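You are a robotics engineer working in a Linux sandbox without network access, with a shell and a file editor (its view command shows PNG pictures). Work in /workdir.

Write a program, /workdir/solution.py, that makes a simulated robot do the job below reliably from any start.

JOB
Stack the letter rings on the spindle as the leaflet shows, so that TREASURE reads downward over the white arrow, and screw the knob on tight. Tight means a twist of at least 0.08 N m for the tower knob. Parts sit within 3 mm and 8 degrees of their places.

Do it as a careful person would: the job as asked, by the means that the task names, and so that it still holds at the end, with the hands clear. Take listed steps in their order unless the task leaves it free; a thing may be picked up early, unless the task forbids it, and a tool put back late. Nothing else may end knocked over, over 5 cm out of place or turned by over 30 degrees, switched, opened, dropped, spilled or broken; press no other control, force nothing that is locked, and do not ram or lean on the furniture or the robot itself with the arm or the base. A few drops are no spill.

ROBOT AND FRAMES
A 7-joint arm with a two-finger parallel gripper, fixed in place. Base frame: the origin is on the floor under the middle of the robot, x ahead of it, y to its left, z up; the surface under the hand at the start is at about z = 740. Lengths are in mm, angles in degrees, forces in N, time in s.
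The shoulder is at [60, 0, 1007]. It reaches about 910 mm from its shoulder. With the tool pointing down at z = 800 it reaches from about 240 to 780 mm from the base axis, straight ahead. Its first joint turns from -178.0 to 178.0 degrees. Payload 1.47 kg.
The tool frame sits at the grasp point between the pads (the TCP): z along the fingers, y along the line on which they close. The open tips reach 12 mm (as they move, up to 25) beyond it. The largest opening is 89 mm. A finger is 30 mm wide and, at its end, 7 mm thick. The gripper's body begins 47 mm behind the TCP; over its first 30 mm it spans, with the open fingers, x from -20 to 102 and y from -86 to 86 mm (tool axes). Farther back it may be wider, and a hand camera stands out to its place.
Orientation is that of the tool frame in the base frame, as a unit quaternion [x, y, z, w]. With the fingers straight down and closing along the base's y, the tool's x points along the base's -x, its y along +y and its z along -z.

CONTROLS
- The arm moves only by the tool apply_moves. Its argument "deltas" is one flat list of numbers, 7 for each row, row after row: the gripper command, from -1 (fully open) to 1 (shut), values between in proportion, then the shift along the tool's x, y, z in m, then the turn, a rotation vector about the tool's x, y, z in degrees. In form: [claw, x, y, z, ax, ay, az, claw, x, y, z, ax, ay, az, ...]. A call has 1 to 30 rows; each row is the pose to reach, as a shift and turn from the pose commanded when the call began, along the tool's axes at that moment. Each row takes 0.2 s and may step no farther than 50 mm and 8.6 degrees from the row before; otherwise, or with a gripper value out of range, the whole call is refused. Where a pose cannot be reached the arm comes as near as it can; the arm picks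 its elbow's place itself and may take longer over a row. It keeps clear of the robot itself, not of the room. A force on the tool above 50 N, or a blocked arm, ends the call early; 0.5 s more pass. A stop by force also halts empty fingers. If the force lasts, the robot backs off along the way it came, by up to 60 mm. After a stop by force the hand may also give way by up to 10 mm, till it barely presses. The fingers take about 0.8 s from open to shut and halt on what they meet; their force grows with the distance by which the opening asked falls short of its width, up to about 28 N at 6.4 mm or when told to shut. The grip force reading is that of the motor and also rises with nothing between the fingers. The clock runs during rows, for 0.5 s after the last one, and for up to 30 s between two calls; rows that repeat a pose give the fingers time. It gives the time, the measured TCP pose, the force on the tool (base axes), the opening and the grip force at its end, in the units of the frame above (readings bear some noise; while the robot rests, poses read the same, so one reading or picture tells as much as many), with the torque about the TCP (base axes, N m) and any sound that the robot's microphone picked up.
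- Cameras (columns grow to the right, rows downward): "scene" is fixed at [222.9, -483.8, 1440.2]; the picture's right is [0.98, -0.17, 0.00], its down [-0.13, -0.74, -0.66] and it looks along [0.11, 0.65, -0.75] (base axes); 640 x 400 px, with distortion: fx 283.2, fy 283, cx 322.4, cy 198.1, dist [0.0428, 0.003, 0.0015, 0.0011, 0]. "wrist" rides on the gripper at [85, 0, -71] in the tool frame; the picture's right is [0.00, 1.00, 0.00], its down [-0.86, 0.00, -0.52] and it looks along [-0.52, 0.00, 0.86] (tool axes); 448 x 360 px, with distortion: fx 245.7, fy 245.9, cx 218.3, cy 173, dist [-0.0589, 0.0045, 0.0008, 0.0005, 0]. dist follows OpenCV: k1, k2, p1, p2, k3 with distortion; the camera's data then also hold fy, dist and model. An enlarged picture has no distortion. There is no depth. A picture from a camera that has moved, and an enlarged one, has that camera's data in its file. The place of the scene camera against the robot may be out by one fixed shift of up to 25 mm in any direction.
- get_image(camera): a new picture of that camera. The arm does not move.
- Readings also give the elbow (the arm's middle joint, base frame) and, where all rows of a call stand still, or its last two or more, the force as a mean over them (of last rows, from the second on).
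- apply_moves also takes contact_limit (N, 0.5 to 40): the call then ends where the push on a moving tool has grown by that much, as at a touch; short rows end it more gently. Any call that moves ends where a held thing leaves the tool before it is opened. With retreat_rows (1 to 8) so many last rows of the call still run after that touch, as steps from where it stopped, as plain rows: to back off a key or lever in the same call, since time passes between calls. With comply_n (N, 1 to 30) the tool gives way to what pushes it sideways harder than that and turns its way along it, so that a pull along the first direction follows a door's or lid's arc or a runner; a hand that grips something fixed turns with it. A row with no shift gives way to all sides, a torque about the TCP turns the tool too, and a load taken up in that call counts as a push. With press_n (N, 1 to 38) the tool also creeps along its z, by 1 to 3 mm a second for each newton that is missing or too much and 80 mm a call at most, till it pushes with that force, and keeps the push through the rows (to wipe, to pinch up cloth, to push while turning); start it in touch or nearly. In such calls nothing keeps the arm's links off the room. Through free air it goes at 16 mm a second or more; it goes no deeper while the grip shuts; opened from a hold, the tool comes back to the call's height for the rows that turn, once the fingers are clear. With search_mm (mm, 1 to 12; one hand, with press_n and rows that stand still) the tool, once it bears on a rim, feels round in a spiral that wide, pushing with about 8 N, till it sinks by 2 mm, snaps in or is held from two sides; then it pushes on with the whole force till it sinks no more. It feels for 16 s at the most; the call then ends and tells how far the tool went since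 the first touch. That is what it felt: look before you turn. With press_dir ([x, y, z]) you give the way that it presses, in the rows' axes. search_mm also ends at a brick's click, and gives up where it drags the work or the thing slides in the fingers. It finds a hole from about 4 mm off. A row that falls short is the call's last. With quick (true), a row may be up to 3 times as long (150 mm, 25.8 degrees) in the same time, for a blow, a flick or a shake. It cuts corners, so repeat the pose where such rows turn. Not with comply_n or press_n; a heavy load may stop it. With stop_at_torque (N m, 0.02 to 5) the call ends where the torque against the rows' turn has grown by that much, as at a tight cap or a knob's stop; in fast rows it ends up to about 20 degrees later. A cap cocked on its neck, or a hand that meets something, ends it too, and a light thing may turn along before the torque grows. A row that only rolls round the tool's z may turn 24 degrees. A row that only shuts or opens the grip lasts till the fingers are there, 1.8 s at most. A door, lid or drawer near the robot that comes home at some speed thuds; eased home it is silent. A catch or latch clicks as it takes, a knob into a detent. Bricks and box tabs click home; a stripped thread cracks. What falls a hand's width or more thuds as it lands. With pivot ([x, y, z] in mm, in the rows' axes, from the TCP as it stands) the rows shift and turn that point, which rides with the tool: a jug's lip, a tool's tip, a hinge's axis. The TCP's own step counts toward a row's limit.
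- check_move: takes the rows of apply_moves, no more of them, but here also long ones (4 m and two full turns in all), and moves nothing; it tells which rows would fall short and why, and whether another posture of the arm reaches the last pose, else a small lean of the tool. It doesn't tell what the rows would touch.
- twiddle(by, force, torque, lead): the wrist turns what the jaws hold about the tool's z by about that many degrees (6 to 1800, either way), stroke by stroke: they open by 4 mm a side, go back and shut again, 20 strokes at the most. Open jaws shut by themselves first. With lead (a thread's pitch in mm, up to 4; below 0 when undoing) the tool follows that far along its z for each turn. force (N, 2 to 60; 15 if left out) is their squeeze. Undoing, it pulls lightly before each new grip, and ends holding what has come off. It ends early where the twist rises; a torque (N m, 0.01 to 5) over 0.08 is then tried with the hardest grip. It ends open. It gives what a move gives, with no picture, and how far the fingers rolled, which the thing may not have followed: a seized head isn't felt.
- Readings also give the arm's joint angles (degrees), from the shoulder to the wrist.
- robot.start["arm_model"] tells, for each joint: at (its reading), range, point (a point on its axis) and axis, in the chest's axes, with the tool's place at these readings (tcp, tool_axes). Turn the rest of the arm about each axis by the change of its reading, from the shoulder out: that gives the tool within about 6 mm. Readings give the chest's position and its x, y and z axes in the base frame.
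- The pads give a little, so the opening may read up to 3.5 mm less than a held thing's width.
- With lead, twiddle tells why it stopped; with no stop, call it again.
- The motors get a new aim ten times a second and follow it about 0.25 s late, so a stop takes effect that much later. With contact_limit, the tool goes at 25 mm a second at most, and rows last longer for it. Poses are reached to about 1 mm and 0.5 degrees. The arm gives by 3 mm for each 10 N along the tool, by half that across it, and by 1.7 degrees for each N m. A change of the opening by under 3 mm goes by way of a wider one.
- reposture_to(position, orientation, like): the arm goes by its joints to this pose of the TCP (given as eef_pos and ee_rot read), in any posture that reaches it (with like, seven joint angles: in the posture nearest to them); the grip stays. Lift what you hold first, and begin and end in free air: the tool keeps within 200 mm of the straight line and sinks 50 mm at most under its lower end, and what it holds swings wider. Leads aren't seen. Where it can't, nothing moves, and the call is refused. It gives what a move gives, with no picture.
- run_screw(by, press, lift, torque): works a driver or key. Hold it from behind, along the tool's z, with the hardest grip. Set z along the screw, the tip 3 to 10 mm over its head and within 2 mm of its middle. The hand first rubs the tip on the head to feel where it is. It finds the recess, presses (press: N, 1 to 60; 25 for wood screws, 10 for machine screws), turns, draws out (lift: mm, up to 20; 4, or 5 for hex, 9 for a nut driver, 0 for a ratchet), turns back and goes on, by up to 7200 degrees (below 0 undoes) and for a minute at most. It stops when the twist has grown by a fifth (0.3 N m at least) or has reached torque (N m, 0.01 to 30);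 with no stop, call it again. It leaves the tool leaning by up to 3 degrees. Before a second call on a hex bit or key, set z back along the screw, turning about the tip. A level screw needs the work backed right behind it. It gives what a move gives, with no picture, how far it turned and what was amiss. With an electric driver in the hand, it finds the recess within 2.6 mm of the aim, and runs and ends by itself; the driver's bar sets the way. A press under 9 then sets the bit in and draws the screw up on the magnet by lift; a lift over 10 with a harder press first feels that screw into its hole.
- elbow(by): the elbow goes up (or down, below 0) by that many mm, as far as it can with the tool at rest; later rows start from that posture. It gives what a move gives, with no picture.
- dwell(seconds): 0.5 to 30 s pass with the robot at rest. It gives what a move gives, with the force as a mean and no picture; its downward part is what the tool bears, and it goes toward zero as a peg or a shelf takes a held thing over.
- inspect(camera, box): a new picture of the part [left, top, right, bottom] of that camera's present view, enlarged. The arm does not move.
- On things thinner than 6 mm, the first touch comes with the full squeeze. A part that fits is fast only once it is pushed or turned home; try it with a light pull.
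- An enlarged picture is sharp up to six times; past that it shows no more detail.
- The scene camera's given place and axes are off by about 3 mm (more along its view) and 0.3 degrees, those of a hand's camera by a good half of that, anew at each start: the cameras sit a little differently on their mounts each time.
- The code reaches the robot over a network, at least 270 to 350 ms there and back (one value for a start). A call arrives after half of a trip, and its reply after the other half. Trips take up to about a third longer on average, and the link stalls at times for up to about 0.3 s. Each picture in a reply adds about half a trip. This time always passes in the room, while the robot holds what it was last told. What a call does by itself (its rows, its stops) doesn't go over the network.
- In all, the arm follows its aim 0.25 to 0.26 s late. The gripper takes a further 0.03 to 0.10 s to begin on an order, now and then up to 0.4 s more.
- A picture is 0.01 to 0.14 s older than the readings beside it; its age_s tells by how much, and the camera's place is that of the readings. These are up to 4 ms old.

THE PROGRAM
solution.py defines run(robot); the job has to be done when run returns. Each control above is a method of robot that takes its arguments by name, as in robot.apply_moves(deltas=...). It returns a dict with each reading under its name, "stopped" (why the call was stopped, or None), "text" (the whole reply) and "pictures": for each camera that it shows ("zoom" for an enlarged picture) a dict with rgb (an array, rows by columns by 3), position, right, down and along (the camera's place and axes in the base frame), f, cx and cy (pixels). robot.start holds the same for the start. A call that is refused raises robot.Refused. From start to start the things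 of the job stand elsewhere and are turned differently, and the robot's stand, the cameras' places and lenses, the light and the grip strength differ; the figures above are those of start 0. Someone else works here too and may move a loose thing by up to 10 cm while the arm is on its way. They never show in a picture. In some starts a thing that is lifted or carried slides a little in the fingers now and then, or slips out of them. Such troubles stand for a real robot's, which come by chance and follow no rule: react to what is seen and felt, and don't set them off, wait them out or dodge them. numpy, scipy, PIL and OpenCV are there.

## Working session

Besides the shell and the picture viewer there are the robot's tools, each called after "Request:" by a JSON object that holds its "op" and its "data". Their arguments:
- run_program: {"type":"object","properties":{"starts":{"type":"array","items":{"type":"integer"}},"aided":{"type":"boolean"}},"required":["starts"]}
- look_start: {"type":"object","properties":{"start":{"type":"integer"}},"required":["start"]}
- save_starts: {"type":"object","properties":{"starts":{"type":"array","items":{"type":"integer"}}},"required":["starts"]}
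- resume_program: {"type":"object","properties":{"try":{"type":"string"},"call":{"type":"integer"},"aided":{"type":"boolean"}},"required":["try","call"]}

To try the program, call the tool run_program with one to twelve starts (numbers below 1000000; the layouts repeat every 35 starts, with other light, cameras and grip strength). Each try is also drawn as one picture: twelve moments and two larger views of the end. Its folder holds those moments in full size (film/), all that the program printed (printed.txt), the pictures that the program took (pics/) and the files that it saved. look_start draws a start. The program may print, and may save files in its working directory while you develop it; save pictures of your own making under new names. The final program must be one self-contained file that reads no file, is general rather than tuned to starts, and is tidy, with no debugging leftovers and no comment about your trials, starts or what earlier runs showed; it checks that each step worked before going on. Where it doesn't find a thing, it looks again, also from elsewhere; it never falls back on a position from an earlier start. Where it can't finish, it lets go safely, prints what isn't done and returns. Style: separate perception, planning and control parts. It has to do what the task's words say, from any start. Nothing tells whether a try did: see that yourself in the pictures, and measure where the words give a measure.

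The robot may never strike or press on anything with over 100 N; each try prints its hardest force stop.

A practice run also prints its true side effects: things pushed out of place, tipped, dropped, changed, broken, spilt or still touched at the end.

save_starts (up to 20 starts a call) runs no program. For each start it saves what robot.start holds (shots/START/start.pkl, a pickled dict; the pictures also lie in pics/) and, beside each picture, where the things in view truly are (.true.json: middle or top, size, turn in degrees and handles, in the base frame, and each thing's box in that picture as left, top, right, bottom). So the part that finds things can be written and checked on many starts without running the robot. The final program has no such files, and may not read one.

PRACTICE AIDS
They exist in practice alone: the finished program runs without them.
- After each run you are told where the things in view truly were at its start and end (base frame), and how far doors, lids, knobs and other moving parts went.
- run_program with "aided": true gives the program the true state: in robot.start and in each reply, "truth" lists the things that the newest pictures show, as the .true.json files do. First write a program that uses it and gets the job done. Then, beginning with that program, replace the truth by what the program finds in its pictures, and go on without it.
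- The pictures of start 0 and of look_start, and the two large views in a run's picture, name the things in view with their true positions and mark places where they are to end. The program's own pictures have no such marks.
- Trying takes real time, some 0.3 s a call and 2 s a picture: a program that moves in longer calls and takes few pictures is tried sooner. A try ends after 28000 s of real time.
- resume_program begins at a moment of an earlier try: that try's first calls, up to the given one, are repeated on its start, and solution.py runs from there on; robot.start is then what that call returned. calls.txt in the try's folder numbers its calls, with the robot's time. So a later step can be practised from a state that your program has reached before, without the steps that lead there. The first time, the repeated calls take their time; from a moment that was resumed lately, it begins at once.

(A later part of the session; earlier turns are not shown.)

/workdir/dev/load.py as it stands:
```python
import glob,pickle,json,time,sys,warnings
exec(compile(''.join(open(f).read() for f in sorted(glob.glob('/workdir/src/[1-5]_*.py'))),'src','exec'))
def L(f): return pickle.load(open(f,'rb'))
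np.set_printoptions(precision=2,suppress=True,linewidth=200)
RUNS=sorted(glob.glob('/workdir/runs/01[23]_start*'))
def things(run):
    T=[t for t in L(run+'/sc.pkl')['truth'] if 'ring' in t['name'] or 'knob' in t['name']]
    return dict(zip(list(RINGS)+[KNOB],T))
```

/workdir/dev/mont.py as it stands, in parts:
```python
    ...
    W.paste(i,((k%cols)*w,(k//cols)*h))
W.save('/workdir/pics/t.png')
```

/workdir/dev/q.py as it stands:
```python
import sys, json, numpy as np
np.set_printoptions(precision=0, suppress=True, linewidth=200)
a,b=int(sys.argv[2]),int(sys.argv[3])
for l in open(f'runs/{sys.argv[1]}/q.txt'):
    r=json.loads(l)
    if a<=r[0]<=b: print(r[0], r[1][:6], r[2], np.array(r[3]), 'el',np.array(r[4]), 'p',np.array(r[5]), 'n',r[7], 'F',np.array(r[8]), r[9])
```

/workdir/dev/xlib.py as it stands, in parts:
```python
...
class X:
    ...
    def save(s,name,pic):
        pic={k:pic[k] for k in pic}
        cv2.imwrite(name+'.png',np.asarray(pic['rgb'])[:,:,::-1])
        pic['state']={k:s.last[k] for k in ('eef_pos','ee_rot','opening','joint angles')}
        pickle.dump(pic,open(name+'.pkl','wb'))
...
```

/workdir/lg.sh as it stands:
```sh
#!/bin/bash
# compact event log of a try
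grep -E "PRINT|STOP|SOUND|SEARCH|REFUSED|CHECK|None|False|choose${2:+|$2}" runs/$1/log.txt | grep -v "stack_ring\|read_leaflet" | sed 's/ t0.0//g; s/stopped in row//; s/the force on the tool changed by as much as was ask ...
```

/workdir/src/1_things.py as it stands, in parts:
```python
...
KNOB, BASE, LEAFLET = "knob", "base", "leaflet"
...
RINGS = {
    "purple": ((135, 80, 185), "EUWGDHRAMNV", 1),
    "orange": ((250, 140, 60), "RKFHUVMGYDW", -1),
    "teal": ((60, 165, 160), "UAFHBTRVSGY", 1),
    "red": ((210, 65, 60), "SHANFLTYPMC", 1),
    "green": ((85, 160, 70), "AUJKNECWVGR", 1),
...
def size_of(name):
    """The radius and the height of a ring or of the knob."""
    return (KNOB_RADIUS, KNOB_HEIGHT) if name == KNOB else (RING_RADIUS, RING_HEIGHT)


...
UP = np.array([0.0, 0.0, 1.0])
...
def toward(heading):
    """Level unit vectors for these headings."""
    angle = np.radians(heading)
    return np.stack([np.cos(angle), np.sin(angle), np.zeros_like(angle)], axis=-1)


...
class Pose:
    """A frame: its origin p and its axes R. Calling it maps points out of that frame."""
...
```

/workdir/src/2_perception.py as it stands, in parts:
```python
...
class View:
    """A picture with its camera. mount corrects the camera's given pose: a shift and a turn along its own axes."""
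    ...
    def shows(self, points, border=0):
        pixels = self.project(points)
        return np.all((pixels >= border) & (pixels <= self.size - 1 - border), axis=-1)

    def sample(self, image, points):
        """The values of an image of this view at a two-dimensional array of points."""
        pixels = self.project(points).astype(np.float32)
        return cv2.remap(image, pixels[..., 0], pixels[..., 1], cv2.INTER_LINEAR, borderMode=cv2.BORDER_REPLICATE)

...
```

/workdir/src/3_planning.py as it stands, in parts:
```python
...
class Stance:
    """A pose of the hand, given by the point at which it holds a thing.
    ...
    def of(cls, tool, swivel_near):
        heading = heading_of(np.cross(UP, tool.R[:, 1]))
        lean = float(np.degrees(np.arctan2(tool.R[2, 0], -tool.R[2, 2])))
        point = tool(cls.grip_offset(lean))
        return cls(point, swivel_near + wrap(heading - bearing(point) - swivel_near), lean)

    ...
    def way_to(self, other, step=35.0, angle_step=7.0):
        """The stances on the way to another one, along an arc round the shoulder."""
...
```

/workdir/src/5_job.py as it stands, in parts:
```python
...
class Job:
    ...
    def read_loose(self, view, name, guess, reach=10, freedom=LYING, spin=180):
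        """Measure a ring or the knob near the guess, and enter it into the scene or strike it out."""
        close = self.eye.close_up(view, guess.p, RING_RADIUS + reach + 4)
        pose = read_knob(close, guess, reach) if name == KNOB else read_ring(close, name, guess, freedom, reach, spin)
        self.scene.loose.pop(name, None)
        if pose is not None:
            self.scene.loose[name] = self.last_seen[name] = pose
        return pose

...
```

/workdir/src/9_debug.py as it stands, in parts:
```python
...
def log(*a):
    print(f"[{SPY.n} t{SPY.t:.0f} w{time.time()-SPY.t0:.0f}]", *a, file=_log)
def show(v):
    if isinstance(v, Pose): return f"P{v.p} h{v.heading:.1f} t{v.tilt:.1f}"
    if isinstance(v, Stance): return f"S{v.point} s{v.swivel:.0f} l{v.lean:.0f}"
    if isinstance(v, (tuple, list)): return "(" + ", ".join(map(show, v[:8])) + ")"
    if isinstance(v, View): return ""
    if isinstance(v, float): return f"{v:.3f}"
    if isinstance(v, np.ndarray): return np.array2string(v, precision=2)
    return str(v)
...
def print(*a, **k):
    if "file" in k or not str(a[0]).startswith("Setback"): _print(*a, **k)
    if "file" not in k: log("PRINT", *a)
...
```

```bash
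cd /workdir; for x in "018_start0 168 173" "018_start15 132 137" "018_start15 335 340" "019_start1 248 253" "019_start19 63 67" "019_start19 145 150"; do echo $x; python dev/q.py $x | sed 's/\[[^]]*\] el \[[^]]*\]//'; done; cat runs/019_start19/calls.txt | sed -n 60,70p | cut -c1-200
```

```text
018_start0 168 173
168 apply_ 302.4  p [711. 332. 800.] n 3 F [1. 0. 0.] 63.3
169 apply_ 304.7  p [710. 331. 768.] n 5 F [ 0.  1. -0.] 63.3
170 apply_ 306.5  p [711. 331. 768.] n 3 F [0. 1. 0.] 46.6
171 apply_ 309.2  p [711. 332. 929.] n 9 F [ 1.  1. -1.] 46.6
172 apply_ 311.9  p [646. 302. 930.] n 21 F [-0.  2.  0.] 0.0
173 apply_ 313.4  p [645. 301. 929.] n 3 F [1. 0. 0.] 63.9
018_start15 132 137
133 apply_ 235.2  p [240. 709. 800.] n 3 F [ 0. -1.  1.] 63.6
134 apply_ 237.5  p [240. 708. 768.] n 5 F [-0.  0. -0.] 63.6
135 apply_ 239.4  p [240. 708. 768.] n 3 F [ 0. -1. -1.] 46.5
136 apply_ 241.7  p [240. 710. 912.] n 9 F [0. 1. 2.] 0.0
137 apply_ 243.1  p [239. 708. 907.] n 3 F [ 0. -1. -0.] 64.0
018_start15 335 340
335 apply_ 557.5  p [106. 661. 800.] n 3 F [ 0. -1.  1.] 64.2
336 apply_ 559.8  p [106. 660. 768.] n 5 F [1. 0. 1.] 64.2
337 apply_ 561.7  p [106. 660. 768.] n 3 F [-0. -0. -0.] 46.5
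338 apply_ 564.4  p [106. 661. 928.] n 9 F [ 0. -1.  0.] 46.5
339 apply_ 567.0  p [182. 633. 928.] n 19 F [-2.  1. -1.] 0.0
340 apply_ 568.4  p [184. 633. 927.] n 3 F [ 0.  0. -0.] 63.6
019_start1 248 253
249 apply_ 484.7  p [667. 110. 802.] n 3 F [ 0. -0. -0.] 63.8
250 apply_ 487.0  p [667. 110. 769.] n 5 F [-1.  0. -1.] 63.8
251 apply_ 488.8  p [667. 110. 769.] n 3 F [ 0. -1. -0.] 46.4
252 apply_ 492.2  p [667. 109. 930.] n 9 F [-0.  0.  0.] 0.1
253 apply_ 493.6  p [667. 109. 930.] n 3 F [-1.  0.  0.] 64.4
019_start19 63 67
63 apply_ 135.1  p [406. 260. 767.] n 22 F [-0.  0.  0.] 63.5
64 apply_ 136.9  p [406. 260. 767.] n 3 F [ 0. -0. -0.] 46.7
65 apply_ 139.6  p [408. 259. 927.] n 9 F [ 1.  0. -0.] 46.7
66 apply_ 143.9  p [394. 280. 932.] n 17 F [-1. -0.  0.] 0.2
67 apply_ 145.4  p [393. 280. 931.] n 3 F [-0. -0. -1.] 64.5
019_start19 145 150
145 apply_ 323.5  p [684. 434. 802.] n 3 F [ 0. -0.  0.] 64.5
146 apply_ 325.8  p [684. 433. 770.] n 5 F [-0.  0.  0.] 64.5
147 apply_ 327.6  p [684. 433. 770.] n 3 F [-1.  1.  0.] 46.4
148 apply_ 330.3  p [684. 433. 931.] n 9 F [-0. -0.  0.] 46.4
149 apply_ 332.6  p [641. 368. 931.] n 14 F [0. 2. 1.] 0.4
150 apply_ 334.1  p [642. 368. 931.] n 3 F [-0. -0. -0.] 64.2
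60 120.9 s inspect
61 123.6 s check_move
62 127.6 s apply_moves
63 135.1 s apply_moves
64 136.9 s apply_moves
65 139.6 s apply_moves
66 143.9 s apply_moves
67 145.4 s apply_moves
68 153.6 s apply_moves
69 156.1 s reposture_to
70 157.5 s dwell
```

```bash
cd /workdir; cat > dev/kin.py <<'E'
exec(open('/workdir/dev/load.py').read())
M=L('/workdir/shots/0/start.pkl')['arm_model']
AT=np.array(M['at']); PT=np.array(M['point'])+[0,0,1007.1]; AX=np.array(M['axis']); AX/=np.linalg.norm(AX,axis=1,keepdims=True)
RG=np.array(M['range']); TCP=Pose(np.array(M['tcp'])+[0,0,1007.1],Rotation.from_matrix(np.array(M['tool_axes']).T).as_matrix())
def rod(a,t):
    K=np.array([[0,-a[2],a[1]],[a[2],0,-a[0]],[-a[1],a[0],0]]); return np.eye(3)+np.sin(t)*K+(1-np.cos(t))*K@K
def fk(q):
    R=np.eye(3); p=np.zeros(3); ps=[];ax=[]
    for i in range(7):
        ps.append(R@PT[i]+p); ax.append(R@AX[i])
        Ri=rod(AX[i],np.radians(q[i]-AT[i])); p=p+R@(PT[i]-Ri@PT[i]); R=R@Ri
    T=Pose(R@TCP.p+p,R@TCP.R); ps=np.array(ps); ax=np.array(ax)
    return T,np.vstack([np.cross(ax,T.p-ps).T/1000,ax.T]),ps
def ik(q,T,null=None,lam=1e-4,it=30):
    q=q.copy()
    for k in range(it):
        C,J,_=fk(q); e=np.r_[(T.p-C.p)/1000,Rotation.from_matrix(T.R@C.R.T).as_rotvec()]
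        if np.linalg.norm(e)<2e-4: return q,True
        Ji=J.T@np.linalg.inv(J@J.T+lam*np.eye(6)); d=Ji@e
        if null is not None: d=d+(np.eye(7)-Ji@J)@null(q)
        q=np.clip(q+np.degrees(d*min(1,0.2/np.abs(d).max())),RG[:,0],RG[:,1])
    return q,np.linalg.norm(e)<3e-3
E
cat > dev/t_kin.py <<'E'
exec(open('/workdir/dev/kin.py').read())
np.set_printoptions(precision=0)
for run in sys.argv[1:]:
    rows=[json.loads(l) for l in open(f'/workdir/runs/{run}/q.txt')]
    errs=[]
    for a,b in zip(rows,rows[1:]):
        if b[1]!='apply_moves' or b[7]<6: continue
        Ta,Tb=[Pose(r[5],Rotation.from_quat(r[6]).as_matrix()) for r in (a,b)]
        sa=Stance.of(Ta,0); sb=Stance.of(Tb,0); q=np.array(a[3])
        for s in sa.way_to(sb): q,ok=ik(q,s.tool)
        e=q-b[3]; errs.append(np.abs(e).max())
        if len(errs)<22: print(b[0],np.array(a[3]),'->',np.array(b[3]),e,show(sb) if 0 else '',round(sb.swivel),round(sb.lean))
    print(run,np.percentile(errs,[50,75,90,100]))
E
python dev/t_kin.py 019_start15 019_start26 | cut -c1-170 | head -48
```

```text
11 [ 61. -29.   7. 156.  38.  -8. -31.] -> [ 19. -28.  20. 139.  20.  30. -14.] [-2. -0.  1. -0.  2.  0. -1.]  0 38
16 [ 19. -28.  20. 139.  20.  30. -14.] -> [-55. -49.  99. 112.  10.  58.  85.] [-0.  1.  0.  0. -1. -0.  1.]  -85 40
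19 [-55. -49.  99. 112.  10.  58.  85.] -> [-35. -19.  75. 107.   4.  64.  47.] [ 1.  1. -0.  0. -1.  0.  1.]  -50 20
22 [-35. -19.  75. 107.   4.  64.  47.] -> [-19.  23.  69. 111. -24.  62.  18.] [-1.  2.  2. -0. -2.  1.  2.]  0 0
25 [-19.  23.  69. 111. -24.  62.  18.] -> [-49.  34. 105. 106. -22.  68. -34.] [-1. -2. -0.  0.  2. -0. -1.]  50 20
28 [-49.  34. 105. 106. -22.  68. -34.] -> [-40.  64.  88. 111. -27.  63. -73.] [-0.  0.  0.  0. -0.  0.  0.]  85 40
31 [-40.  64.  88. 111. -27.  63. -73.] -> [  8.  57.  69.  93. -31.  36. -38.] [-0.  0.  0.  0. -1.  0.  0.]  45 40
34 [  8.  57.  69.  93. -31.  36. -38.] -> [-39.  17. 114. 104. -16.  83.  13.] [-3. -2.  2.  0.  2. -1. -1.]  0 0
38 [ 65.  -5.   0. 105.  -0.  81.   0.] -> [  28.   51.  -14.   64.   63.  101. -126.] [ 1.  0. -1. -0.  1.  1.  0.]  92 60
39 [  28.   51.  -14.   64.   63.  101. -126.] -> [  28.   66.  -12.   62.   64.   92. -136.] [ 0.  0. -0. -0.  0.  0.  0.]  92 60
41 [  28.   66.  -12.   62.   64.   92. -136.] -> [  28.   50.  -14.   65.   62.  100. -126.] [ 0.  0. -0. -0.  0.  0.  0.]  92 60
42 [  28.   50.  -14.   65.   62.  100. -126.] -> [ 94.  34. -30.  81.  -3.  91. -42.] [-1. -0.  1.  0. -0.  0.  0.]  43 -30
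43 [ 94.  34. -30.  81.  -3.  91. -42.] -> [ 92.  45. -26.  89.   0.  73. -39.] [ 1.  0. -1.  0.  0. -0. -0.]  43 -30
45 [ 92.  45. -26.  89.   0.  73. -39.] -> [ 95.  35. -31.  81.  -2.  91. -42.] [-1. -0.  1.  0. -1.  0.  1.]  43 -30
46 [ 95.  35. -31.  81.  -2.  91. -42.] -> [ 84. -18. -22. 144. -20.  14.  15.] [ 1. -0. -1. -0. -1.  0.  1.]  0 40
51 [ 76.  -5. -18. 149. -26.  -5.  21.] -> [ 53. -17.  24. 154. -53.   4.  67.] [-2. -0.  2.  0.  2. -0. -1.]  -18 40
54 [ 53. -17.  24. 154. -53.   4.  67.] -> [ 97. -25. -63. 156. -34.   1.  -0.] [ 0.  0. -0. -0. -3. -0.  2.]  17 40
57 [ 97. -25. -63. 156. -34.   1.  -0.] -> [101. -10. -51. 105.  -7.  81.   6.] [-0.  0.  1. -0. -0.  0.  0.]  0 0
61 [ 48.  -6.  -3. 105.   0.  80.  -0.] -> [  83.   -1.  -38.  140.   86.   50. -131.] [ 2.  0. -2. -0. -0. -0.  0.]  46 60
62 [  83.   -1.  -38.  140.   86.   50. -131.] -> [  76.   30.  -34.  135.  109.   67. -154.] [ 1.  0. -1. -0.  0.  0.  0.]  46 60
64 [  76.   30.  -34.  135.  109.   67. -154.] -> [  80.   -1.  -36.  140.   87.   50. -131.] [ 4.  0. -4. -0. -0.  0.  0.]  46 60
019_start15 [1. 2. 4. 5.]
14 [ 24. -29.  10. 154.  46.  -7. -37.] -> [-20. -28.  24. 138.  23.  31. -17.] [-2. -0.  2. -0.  2.  0. -1.]  0 38
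18 [-20. -28.  24. 138.  23.  31. -17.] -> [  4. -32.  34. 138.  34.  34. -25.] [ 1.  0. -1.  0. -0. -0.  0.]  0 38
20 [  4. -32.  34. 138.  34.  34. -25.] -> [-10. -30.  27. 129.  18.  59. -15.] [-1. -0.  1.  0.  1.  0. -1.]  0 20
22 [-10. -30.  27. 129.  18.  59. -15.] -> [ 63. -20. -27. 153.  33. -29. -33.] [-1.  0.  1.  0. -1.  0.  1.]  0 68
24 [ 63. -20. -27. 153.  33. -29. -33.] -> [ 43.  46.   0.  70. 141. -79. -63.] [ 1.  0. -2. -0.  2.  1. -1.]  -85 40
27 [ 43.  46.   0.  70. 141. -79. -63.] -> [  23.   31.   18.   57.  153.  -84. -116.] [ 1. -0. -3.  0.  2.  1. -1.]  -50 20
30 [  23.   31.   18.   57.  153.  -84. -116.] -> [   2.   46.   44.   68.  149.  -77. -160.] [  6.  -3. -14.  -1.  10.   2.  -6.]  0 0
33 [   2.   46.   44.   68.  149.  -77. -160.] -> [ -18.   63.  103.   74.  112.  -95. -175.] [-0. -1. -2. -0.  2.  1.  0.]  35 14
35 [ -18.   63.  103.   74.  112.  -95. -175.] -> [ 22.  50.  38.  74. 117. -91. -50.] [-4.  3.  9.  1. -6. -4.  3.]  -85 40
38 [ 22.  50.  38.  74. 117. -91. -50.] -> [   6.   37.   53.   60.  132.  -90. -105.] [-2.  1.  5.  1. -3. -1.  2.]  -50 20
41 [   6.   37.   53.   60.  132.  -90. -105.] -> [  -6.   54.   64.   70.  133.  -83. -151.] [ 0. -0. -1.  0.  1.  0. -0.]  0 0
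44 [  -6.   54.   64.   70.  133.  -83. -151.] -> [ -17.   62.  103.   74.  113.  -95. -175.] [-0. -1. -1. -0.  1.  1.  0.]  34 14
46 [ -17.   62.  102.   74.  113.  -95. -175.] -> [ 23.  50.  37.  74. 117. -91. -50.] [-5.  3. 10.  0. -7. -4.  2.]  -85 40
49 [ 23.  50.  37.  74. 117. -91. -50.] -> [   7.   37.   53.   60.  132.  -90. -104.] [-2.  1.  4.  0. -3. -1.  1.]  -50 20
52 [   7.   37.   53.   60.  132.  -90. -104.] -> [  -5.   53.   64.   70.  134.  -83. -151.] [ 0. -0. -1. -0.  1.  0. -0.]  0 0
55 [  -5.   53.   64.   70.  134.  -83. -151.] -> [ -17.   63.  103.   74.  113.  -94. -176.] [-0. -1. -1. -0.  1.  1.  1.]  35 14
57 [ -17.   63.  103.   74.  113.  -95. -176.] -> [ 23.  50.  38.  73. 117. -91. -50.] [-4.  3.  9.  1. -6. -4.  2.]  -85 40
60 [ 23.  50.  38.  73. 117. -91. -50.] -> [   6.   37.   53.   61.  132.  -90. -104.] [-2.  1.  4.  0. -3. -1.  1.]  -50 20
63 [   6.   37.   53.   61.  132.  -90. -104.] -> [  -6.   53.   64.   70.  133.  -83. -151.] [ 0. -0. -1. -0.  1.  0. -0.]  0 0
66 [  -6.   53.   64.   70.  133.  -83. -151.] -> [ -17.   63.  103.   74.  113.  -95. -176.] [-0. -1. -1.  0.  1.  1.  1.]  35 14
68 [ -17.   63.  103.   74.  113.  -95. -176.] -> [ 23.  51.  38.  72. 116. -91. -50.] [-5.  3.  9.  1. -6. -4.  2.]  -85 40
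019_start26 [ 2.  5.  9. 14.]
```

```bash
cd /workdir; cat > dev/v_f.py <<'E'
exec(open('/workdir/dev/load.py').read())
from PIL import Image
fs=sys.argv[2:]; rows=[]
for f in fs:
    d=L('/workdir/runs/019_start'+f.replace(':','/f0')+'.pkl'); t=d['truth']; print(f,d['name'],d['tag'],t['centre'],t['tilt'],t['yaw'],len(d['pics']))
    ims=[cv2.resize(np.asarray(p['rgb']),(224,180),interpolation=cv2.INTER_AREA) for p in d['pics']]
    ims+= [np.zeros_like(ims[0])]*(5-len(ims)); rows.append(np.hstack(ims))
Image.fromarray(np.vstack(rows)).save('/workdir/pics/'+sys.argv[1])
E
python dev/v_f.py a.png 1:1 1:2 1:3 1:4 1:6 1:7; python dev/v_f.py b.png 9:3 9:4 9:5 9:6 9:7 19:2; ls runs/019_start*/f0*.pkl | wc -l
```

```text
1:1 yellow tip0 [481.0, -272.0, 764.0] 90 13.0 4
1:2 yellow tip1 [565.0, 137.0, 746.0] 180 -134.0 4
1:3 knob tip0 [508.0, 75.0, 755.0] 90 145.0 4
1:4 knob tip1 [505.0, 79.0, 749.0] 180 -141.0 4
1:6 green drop1 [620.0, -15.0, 772.0] 0 157.0 4
1:7 red drop2 [723.0, -313.0, 753.0] 163 8.0 5
9:3 knob tip0 [579.0, -3.0, 755.0] 90 135.0 4
9:4 knob tip1 [580.0, -1.0, 749.0] 180 0.0 4
9:5 purple drop0 [462.0, 331.0, 746.0] 180 20.0 4
9:6 orange drop1 [631.0, 274.0, 772.0] 0 -16.0 5
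9:7 green drop2 [720.0, 346.0, 759.0] 0 -162.0 5
19:2 knob tip0 [415.0, 251.0, 749.0] 0 -154.0 4
19
```

View /workdir/pics/a.png

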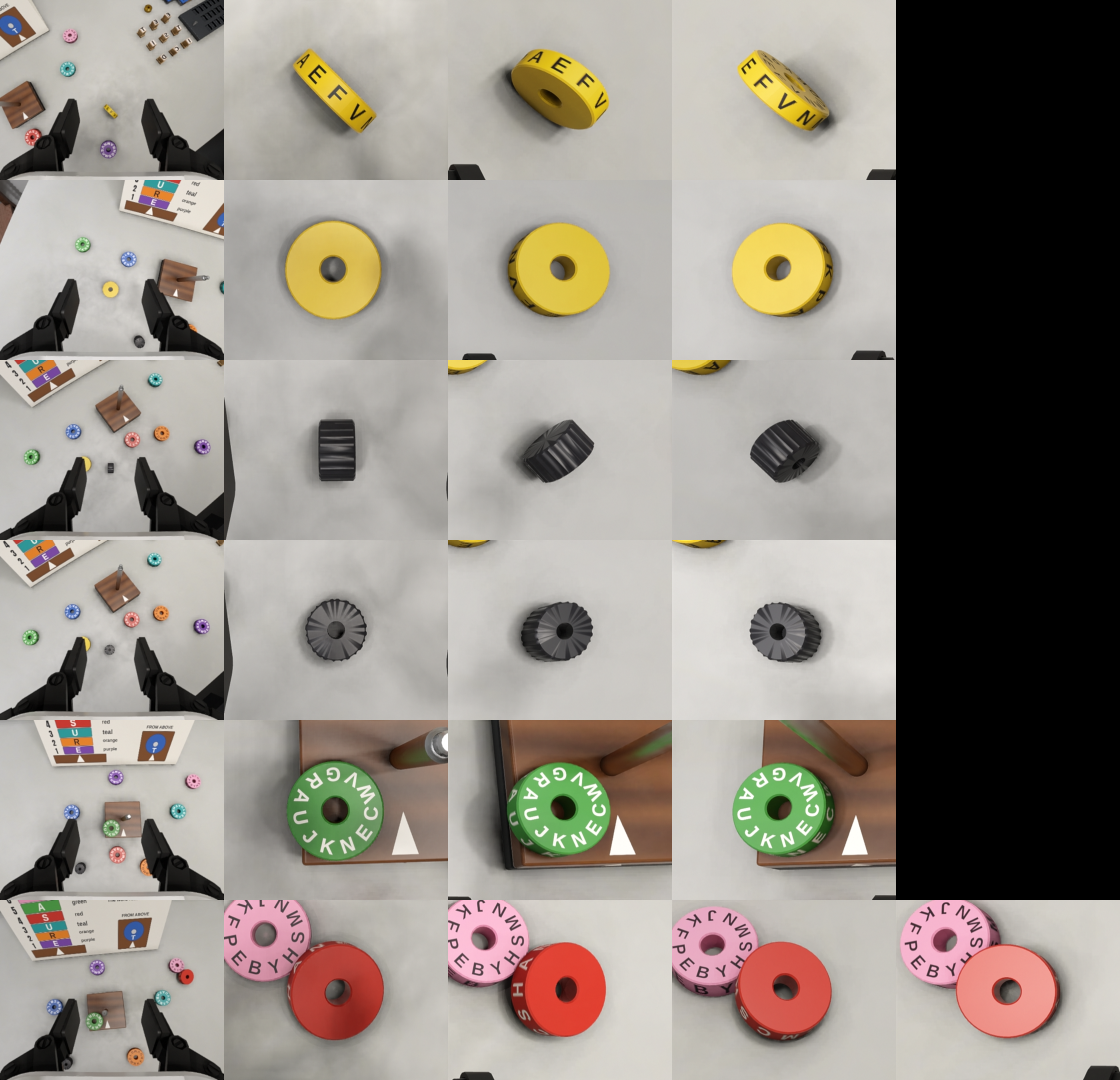

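View /workdir/pics/b.png

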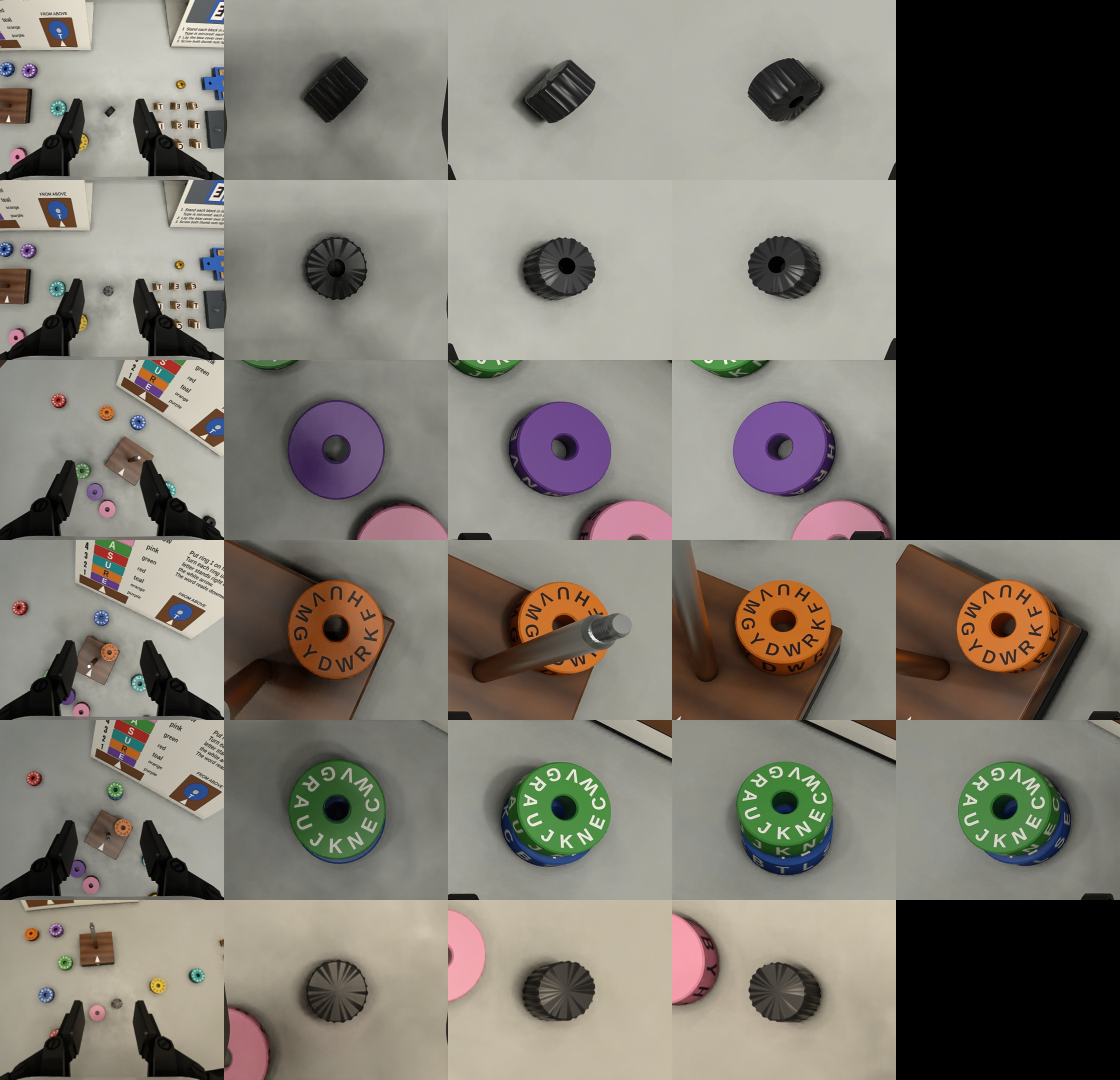

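```bash
cd /workdir; grep -h "read_ring" runs/018_start*/log.txt | awk '{ for(i=1;i<=NF;i++) if ($i ~ /\]$/ && i>3) {z=$i+0; break}; if (z>890) print }' | cut -c1-125 | sed 's/ w[0-9]*\]/]/; s/read_ring//' | head -50; W=150 ./lg.sh 018_start15 "find_shaft|lower_ring" | tail -42
```

```text
[56 t92]  purple -> P[595.1 201.3 901.6] h179.8 t2.2 TRUE [595.0, 202.0, 901.0] h-180 t3
[87 t153]  orange -> P[596.9 199.1 907.3] h179.5 t0.5 TRUE [596.0, 199.0, 906.0] h-180 t0
[118 t218]  teal -> P[595.8 199.1 906.9] h-180.0 t0.6 TRUE [595.0, 199.0, 907.0] h-180 t0
[148 t267]  red -> P[596.3 199.9 908.2] h179.7 t0.4 TRUE [595.0, 200.0, 908.0] h-180 t0
[52 t91]  purple -> P[348.8 634.  906.5] h-135.6 t0.5 TRUE [349.0, 634.0, 907.0] h-135 t0
[82 t142]  orange -> P[349.1 632.5 907.5] h-136.2 t0.6 TRUE [349.0, 632.0, 907.0] h-136 t1
[112 t195]  teal -> P[351.  631.9 906.1] h-135.5 t1.3 TRUE [350.0, 632.0, 906.0] h-135 t0
[165 t289]  red -> P[346.4 632.5 903.3] h-136.2 t0.5 TRUE [346.0, 632.0, 903.0] h-136 t0
[225 t395]  pink -> P[347.3 634.3 907.9] h-135.7 t0.7 TRUE [347.0, 634.0, 908.0] h-135 t0
[315 t524]  yellow -> P[349.5 632.3 906.8] h-135.7 t0.4 TRUE [349.0, 632.0, 907.0] h-135 t0
[373 t618]  blue -> P[352.8 633.9 906.7] h-135.9 t0.3 TRUE [352.0, 634.0, 907.0] h-135 t0
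[54 t94]  purple -> P[594.1 300.9 895.6] h179.4 t3.8 TRUE [594.0, 300.0, 895.0] h-180 t4
[85 t154]  orange -> P[594.2 301.2 908.2] h179.7 t5.4 TRUE [593.0, 301.0, 908.0] h-180 t5
[96 t173]  orange -> P[596.4 301.  908.1] h-179.8 t0.7 TRUE [596.0, 301.0, 907.0] h-180 t0
[108 t201]  orange -> P[596.2 301.6 907.1] h-179.8 t0.9 TRUE [596.0, 301.0, 906.0] h-180 t0
[127 t247]  orange -> None 
[149 t286]  orange -> P[594.4 300.5 907.1] h-179.7 t1.0 TRUE [594.0, 300.0, 906.0] h-179 t0
[180 t350]  teal -> P[595.2 302.3 907.7] h-179.9 t2.9 TRUE [595.0, 302.0, 907.0] h-180 t3
[211 t410]  red -> P[593.3 302.6 905.9] h134.5 t0.8 TRUE [594.0, 302.0, 905.0] h135 t0
[259 t503]  green -> P[595.9 300.  906.8] h180.0 t1.0 TRUE [596.0, 299.0, 906.0] h-180 t0
[290 t566]  pink -> P[596.6 299.8 906.4] h-179.8 t1.0 TRUE [596.0, 300.0, 906.0] h-180 t1
[321 t636]  yellow -> P[597.9 303.5 907.5] h179.9 t0.5 TRUE [597.0, 303.0, 907.0] h-180 t0
[354 t688]  blue -> P[595.8 301.3 907.5] h-180.0 t0.1 TRUE [595.0, 301.0, 907.0] h-180 t0
[327 t538] choose -> (S[103.2 663. 746.5] s56 l40, S[349.8 633.2 862.5] s-36 l40) 
[339 t567] STOP 9: the held thing left the tool; the commanded pose is [182.1, 632.9, 927.9] [-1.8, 0.7, -1.2] [-0.01, -0.08, -0.06] 0.0
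[339 t567] SOUND heard thud
[339 t567] !! stack the blue ring: 9: the held thing left the tool; the commanded pose is now the measured one
[339 t567] holds -> False 
[343 t571] read_base -> (P[349.8 633.3 765. ] h-135.3, False) [([350.0, 633.0, 811.0], -135.0)]
[346 t574] read_base -> (P[349.8 633.3 765. ] h-135.3, False) [([350.0, 633.0, 811.0], -135.0)]
[351 t578] read_ring blue -> None 
[355 t583] choose -> (S[154.3 633.5 746.5] s63 l30, S[349.4 633. 862.5] s-6 l30) 
[376 t625] find_shaft -> True 
[377 t626] lower_ring S[347.9 631.1 861.7] s-5 l30 -> True 
[382 t631] read_base -> (P[349.9 633.4 765. ] h-135.3, False) [([350.0, 633.0, 811.0], -135.0)]
[385 t634] read_base -> (P[349.9 633.2 765. ] h-135.3, False) [([350.0, 633.0, 811.0], -135.0)]
[388 t638] read_base -> (P[350. 633.1 765. ] h-135.3, False) [([350.0, 633.0, 811.0], -135.0)]
[391 t641] read_base -> (P[350.1 633.1 765. ] h-135.3, False) [([350.0, 633.0, 811.0], -135.0)]
[394 t644] read_base -> (P[350.1 633.1 765. ] h-135.3, False) [([350.0, 633.0, 811.0], -135.0)]
[397 t648] read_base -> (P[349.6 633.2 765. ] h-135.3, False) [([350.0, 633.0, 811.0], -135.0)]
[400 t651] read_base -> (P[349.6 633.2 765. ] h-135.3, False) [([350.0, 633.0, 811.0], -135.0)]
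[403 t653] read_base -> (P[349.6 633.2 765. ] h-135.3, False) [([350.0, 633.0, 811.0], -135.0)]
[406 t657] read_base -> (P[350. 633.1 765. ] h-135.3, False) [([350.0, 633.0, 811.0], -135.0)]
[409 t660] read_base -> (P[350. 633.1 765. ] h-135.3, False) [([350.0, 633.0, 811.0], -135.0)]
[412 t662] read_base -> (P[350. 633.1 765. ] h-135.3, False) [([350.0, 633.0, 811.0], -135.0)]
[415 t666] read_base -> (P[349.9 633.1 765. ] h-135.3, False) [([350.0, 633.0, 811.0], -135.0)]
[418 t669] read_base -> (P[349.9 633.1 765. ] h-135.3, False) [([350.0, 633.0, 811.0], -135.0)]
[421 t672] read_base -> (P[349.9 633.1 765. ] h-135.3, False) [([350.0, 633.0, 811.0], -135.0)]
[424 t676] read_base -> (P[350.3 633.3 765. ] h-135.3, False) [([350.0, 633.0, 811.0], -135.0)]
[427 t678] read_base -> (P[349.9 633.1 765. ] h-135.3, False) [([350.0, 633.0, 811.0], -135.0)]
[430 t681] read_base -> (P[349.9 633.2 765. ] h-135.3, False) [([350.0, 633.0, 811.0], -135.0)]
[433 t685] read_base -> (P[349.7 633.3 765. ] h-135.3, False) [([350.0, 633.0, 811.0], -135.0)]
[436 t688] read_base -> (P[349.7 633.3 765. ] h-135.3, False) [([350.0, 633.0, 811.0], -135.0)]
[439 t691] read_base -> (P[349.7 633.3 765. ] h-135.3, False) [([350.0, 633.0, 811.0], -135.0)]
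[442 t695] read_base -> (P[350. 633.3 765. ] h-135.3, False) [([350.0, 633.0, 811.0], -135.0)]
[445 t698] read_base -> (P[349.9 633.3 765. ] h-135.3, False) [([350.0, 633.0, 811.0], -135.0)]
[448 t700] read_base -> (P[349.9 633.3 765. ] h-135.3, False) [([350.0, 633.0, 811.0], -135.0)]
[451 t704] read_base -> (P[349.8 633.1 765. ] h-135.3, False) [([350.0, 633.0, 811.0], -135.0)]
[454 t707] read_base -> (P[349.8 633.1 765. ] h-135.3, False) [([350.0, 633.0, 811.0], -135.0)]
[457 t710] read_base -> (P[349.8 633.1 765. ] h-135.3, False) [([350.0, 633.0, 811.0], -135.0)]
[460 t714] read_base -> (P[349.9 633.2 765. ] h-135.3, False) [([350.0, 633.0, 811.0], -135.0)]
[463 t716] read_base -> (P[349.9 633.1 765. ] h-135.3, False) [([350.0, 633.0, 811.0], -135.0)]
[466 t719] read_base -> (P[349.9 633.2 765. ] h-135.3, False) [([350.0, 633.0, 811.0], -135.0)]
[469 t723] read_base -> (P[349.9 633.4 765. ] h-135.3, False) [([350.0, 633.0, 811.0], -135.0)]
[469 t723] PRINT Not finished: could not measure the base. Not in place: blue, knob.
```

```bash
cd /workdir; python - <<'E'
exec(open('/workdir/dev/load.py').read())
print({tuple(np.round(L(f)['chest position'])) for f in glob.glob('shots/*/start.pkl')})
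import os
for r in RUNS[:2]: print(r, sorted(os.listdir(r))[:40])
d=L(RUNS[1]+'/sc.pkl'); print(d.keys())
E
cat dev/t_plan.py | head -30
```

```text
{(np.float64(-0.0), np.float64(-0.0), np.float64(1007.0))}
/workdir/runs/012_start12 ['b0.pkl', 'b0f.pkl', 'b1.pkl', 'b1f.pkl', 'b2.pkl', 'b2f.pkl', 'c0.pkl', 'c0f.pkl', 'c1.pkl', 'c1f.pkl', 'c2.pkl', 'c2f.pkl', 'c3.pkl', 'c3f.pkl', 'calls.txt', 'film.png', 'k.pkl', 'kf.pkl', 'printed.txt', 'sc.pkl', 'solution.py', 'v0.pkl', 'v1.pkl', 'v2.pkl', 'z0.pkl', 'z1.pkl', 'z2.pkl', 'z3.pkl', 'z4.pkl', 'z5.pkl', 'z6.pkl', 'z7.pkl', 'z8.pkl']
/workdir/runs/013_start1 ['b0.pkl', 'b0f.pkl', 'b1.pkl', 'b1f.pkl', 'b2.pkl', 'b2f.pkl', 'c0.pkl', 'c0f.pkl', 'c1.pkl', 'c1f.pkl', 'c2.pkl', 'c2f.pkl', 'c3.pkl', 'c3f.pkl', 'calls.txt', 'film.png', 'k.pkl', 'kf.pkl', 'printed.txt', 'sc.pkl', 'solution.py', 'v0.pkl', 'v1.pkl', 'v2.pkl', 'z0.pkl', 'z1.pkl', 'z2.pkl', 'z3.pkl', 'z4.pkl', 'z5.pkl', 'z6.pkl', 'z7.pkl', 'z8.pkl']
dict_keys(['position', 'right', 'down', 'along', 'f', 'cx', 'cy', 'fy', 'dist', 'model', 'age_s', 'rgb', 'truth', 'state'])
exec(open('dev/load.py').read())
for run in RUNS:
    T=things(run); sc=Scene(); pl=Planner(sc)
    sc.loose={n:Pose.level(np.array(t['centre'])+[0,0,.5*(n!=KNOB)],t['yaw']-90) for n,t in T.items()}
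    sc.base,_=read_base(View(L(f'{run}/b0.pkl')),Pose([*L(f'{run}/b0.pkl')['state']['eef_pos'][:2],765]),0,30)
    r=read_leaflet(View(L(f'{run}/v1.pkl'))) or read_leaflet(View(L(f'{run}/v0.pkl')))
    if r is None: continue
    sc.leaflet,sc.order=r; out=[]; t0=time.time()
    for n in sc.order:
        for k in range(3):
            g,r=next(pl.ring_moves(n))
            if sc.on_spindle(Pose(r.point)): break
            out.append(f'SHIFT {n} l{g.lean:.0f} {sc.loose[n].p}->{r.point}'); sc.loose[n]=Pose.level(r.point,sc.loose[n].heading+r.heading-g.heading)
        short=wrap(sc.seat(n).heading-sc.loose[n].heading-r.heading+g.heading)
        out.append(f'{n[:3]} l{g.lean:.0f} {g.swivel:.0f}>{r.swivel:.0f}'+(f' SHORT{short:.0f}' if abs(short)>1 else '')+('' if pl.route(g.at_height(TRAVEL_Z),pl.base_view(r)) else ' NOROUTE'))
        sc.vacated.append(sc.loose.pop(n).p); sc.stacked+=1
    g,r=next(pl.knob_moves())
    print(run[-7:],' | '.join(out),'| knob',g.lean,round(g.swivel),r.point,round(time.time()-t0,1))
```

```bash
cd /workdir; cat > dev/t_col.py <<'E'
exec(open('/workdir/dev/load.py').read())
from PIL import Image
E1=np.array([1,-1,0])/2**.5; E2=np.array([1,1,-2])/6**.5
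im=np.full((600,1200,3),255,np.uint8); rng=np.random.default_rng(0)
def plot(t,s,c):
    for a,b in zip(t,s):
        x,y=a@E1,a@E2
        cv2.circle(im,(int(260+x*190),int(380-y*190)),1,c,-1)
        if c in ((250,140,60),(60,30,0),(210,65,60)): cv2.circle(im,(int(650+np.hypot(x,y)*300),int(100-b*200)),1,c,-1)
for run in RUNS:
    T=things(run); full=View(L(run+'/v0.pkl')); logs=np.log(full.rgb+12); br=full.grey>=0.6*np.percentile(full.grey,90); white=np.median(logs[br],axis=0)
    print(run[-8:],np.exp(white)-12)
    for f in ['v0','v1','v2','c0f','c1f','c2f','c3f','b0f','b1f','b2f','kf']:
        try: v=View(L(f'{run}/{f}.pkl'))
        except: continue
        for n,t in T.items():
            p=np.array(t['centre'])
            if not v.shows(p,25) or np.linalg.norm(p-v.camera.p)>300: continue
            r,h=size_of(n); a=rng.uniform(0,360,40); pts=p+toward(a)*rng.uniform(8,r-4,40)[:,None]+UP*rng.uniform(-h/2,h/2,40)[:,None]
            plot(v.sample(v.tint,pts[None])[0],v.sample(v.shade,pts[None])[0].mean(1),(0,0,0) if n==KNOB else RINGS[n][0])
    for f in ['b0','b1','b2']:
        d=L(f'{run}/{f}.pkl'); v=View(d); b=[t for t in L(run+'/sc.pkl')['truth'] if 'base' in t['name']][0]
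        pts=np.array([*b['centre'][:2],765])+toward(rng.uniform(0,360,120))*rng.uniform(10,50,120)[:,None]
        s=np.log(v.sample(v.rgb,pts[None])[0]+12)-white
        plot(s-s.mean(1,keepdims=True),s.mean(1),(60,30,0))
cv2.drawMarker(im,(260,380),(0,0,0))
for k in range(5): cv2.line(im,(650+k*120,20),(650+k*120,560),(200,200,200)); cv2.line(im,(650,100+k*100),(1190,100+k*100),(200,200,200))
Image.fromarray(im).save('pics/a.png')
E
python dev/t_col.py
```

```text
_start12 [169. 165. 154.]
3_start1 [192. 188. 181.]Traceback (most recent call last):
  File "/workdir/dev/t_col.py", line 22, in <module>
    d=L(f'{run}/{f}.pkl'); v=View(d); b=[t for t in L(run+'/sc.pkl')['truth'] if 'base' in t['name']][0]
                                        ~~~~~~~~~~~~~~~~~~~~~~~~~~~~~~~~~~~~~~~~~~~~~~~~~~~~~~~~~~~~~^^^
IndexError: list index out of range
```

View /workdir/pics/a.png

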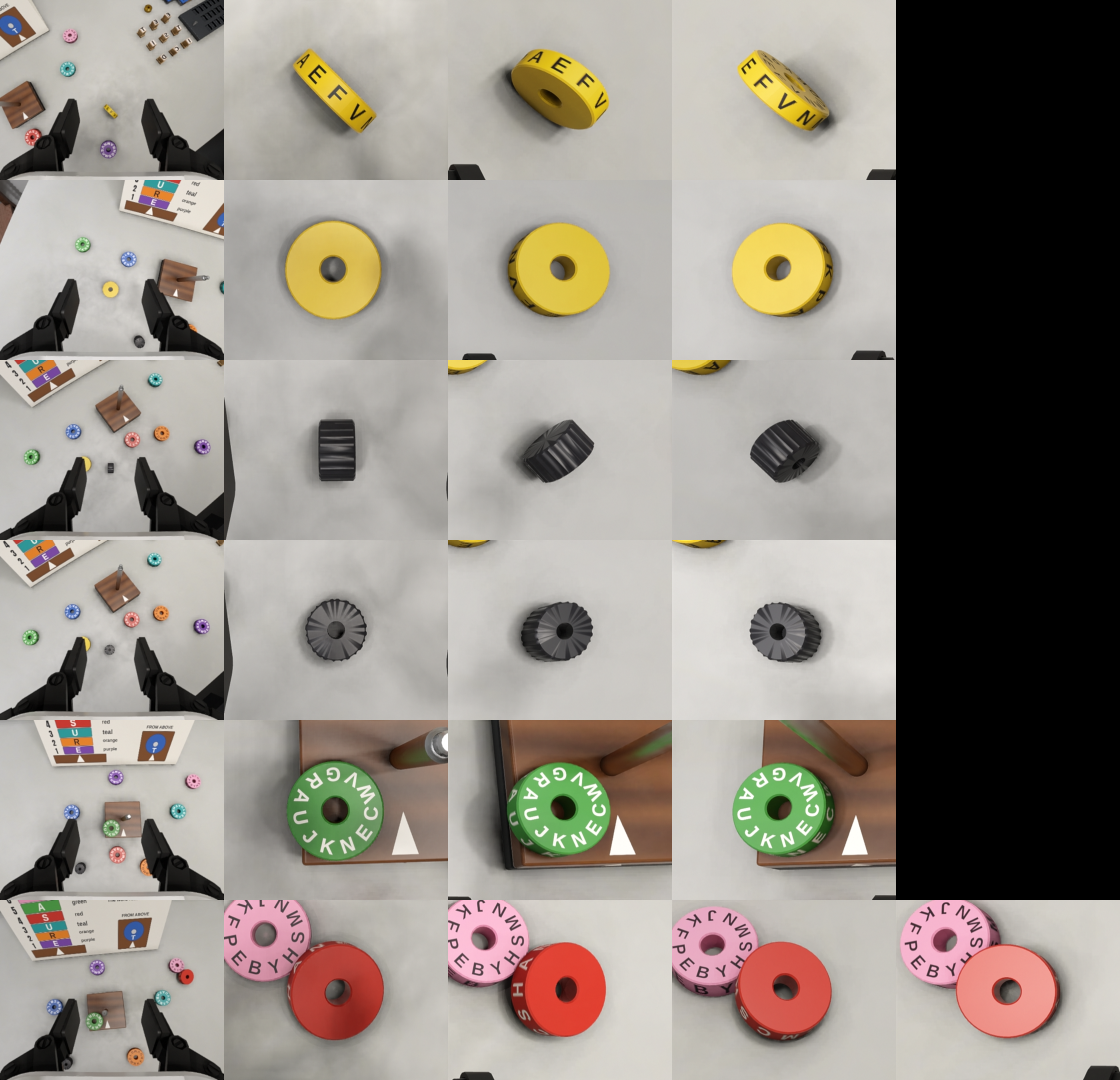

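```bash
cd /workdir; sed -i "s|v=View(d); b=\[t for t in L(run+'/sc.pkl')\['truth'\] if 'base' in t\['name'\]\]\[0\]|v=View(d); b={'centre':L(run+'/b0.pkl')['state']['eef_pos']}|" dev/t_col.py; python dev/t_col.py && cp pics/a.png pics/c.png
```

```text
_start12 [169. 165. 154.]
3_start1 [192. 188. 181.]
_start15 [167. 157. 147.]
_start17 [236. 224. 204.]
_start19 [181. 172. 152.]
_start26 [169. 159. 149.]
_start30 [184. 181. 172.]
3_start8 [156. 168. 169.]
3_start9 [169. 168. 158.]
```

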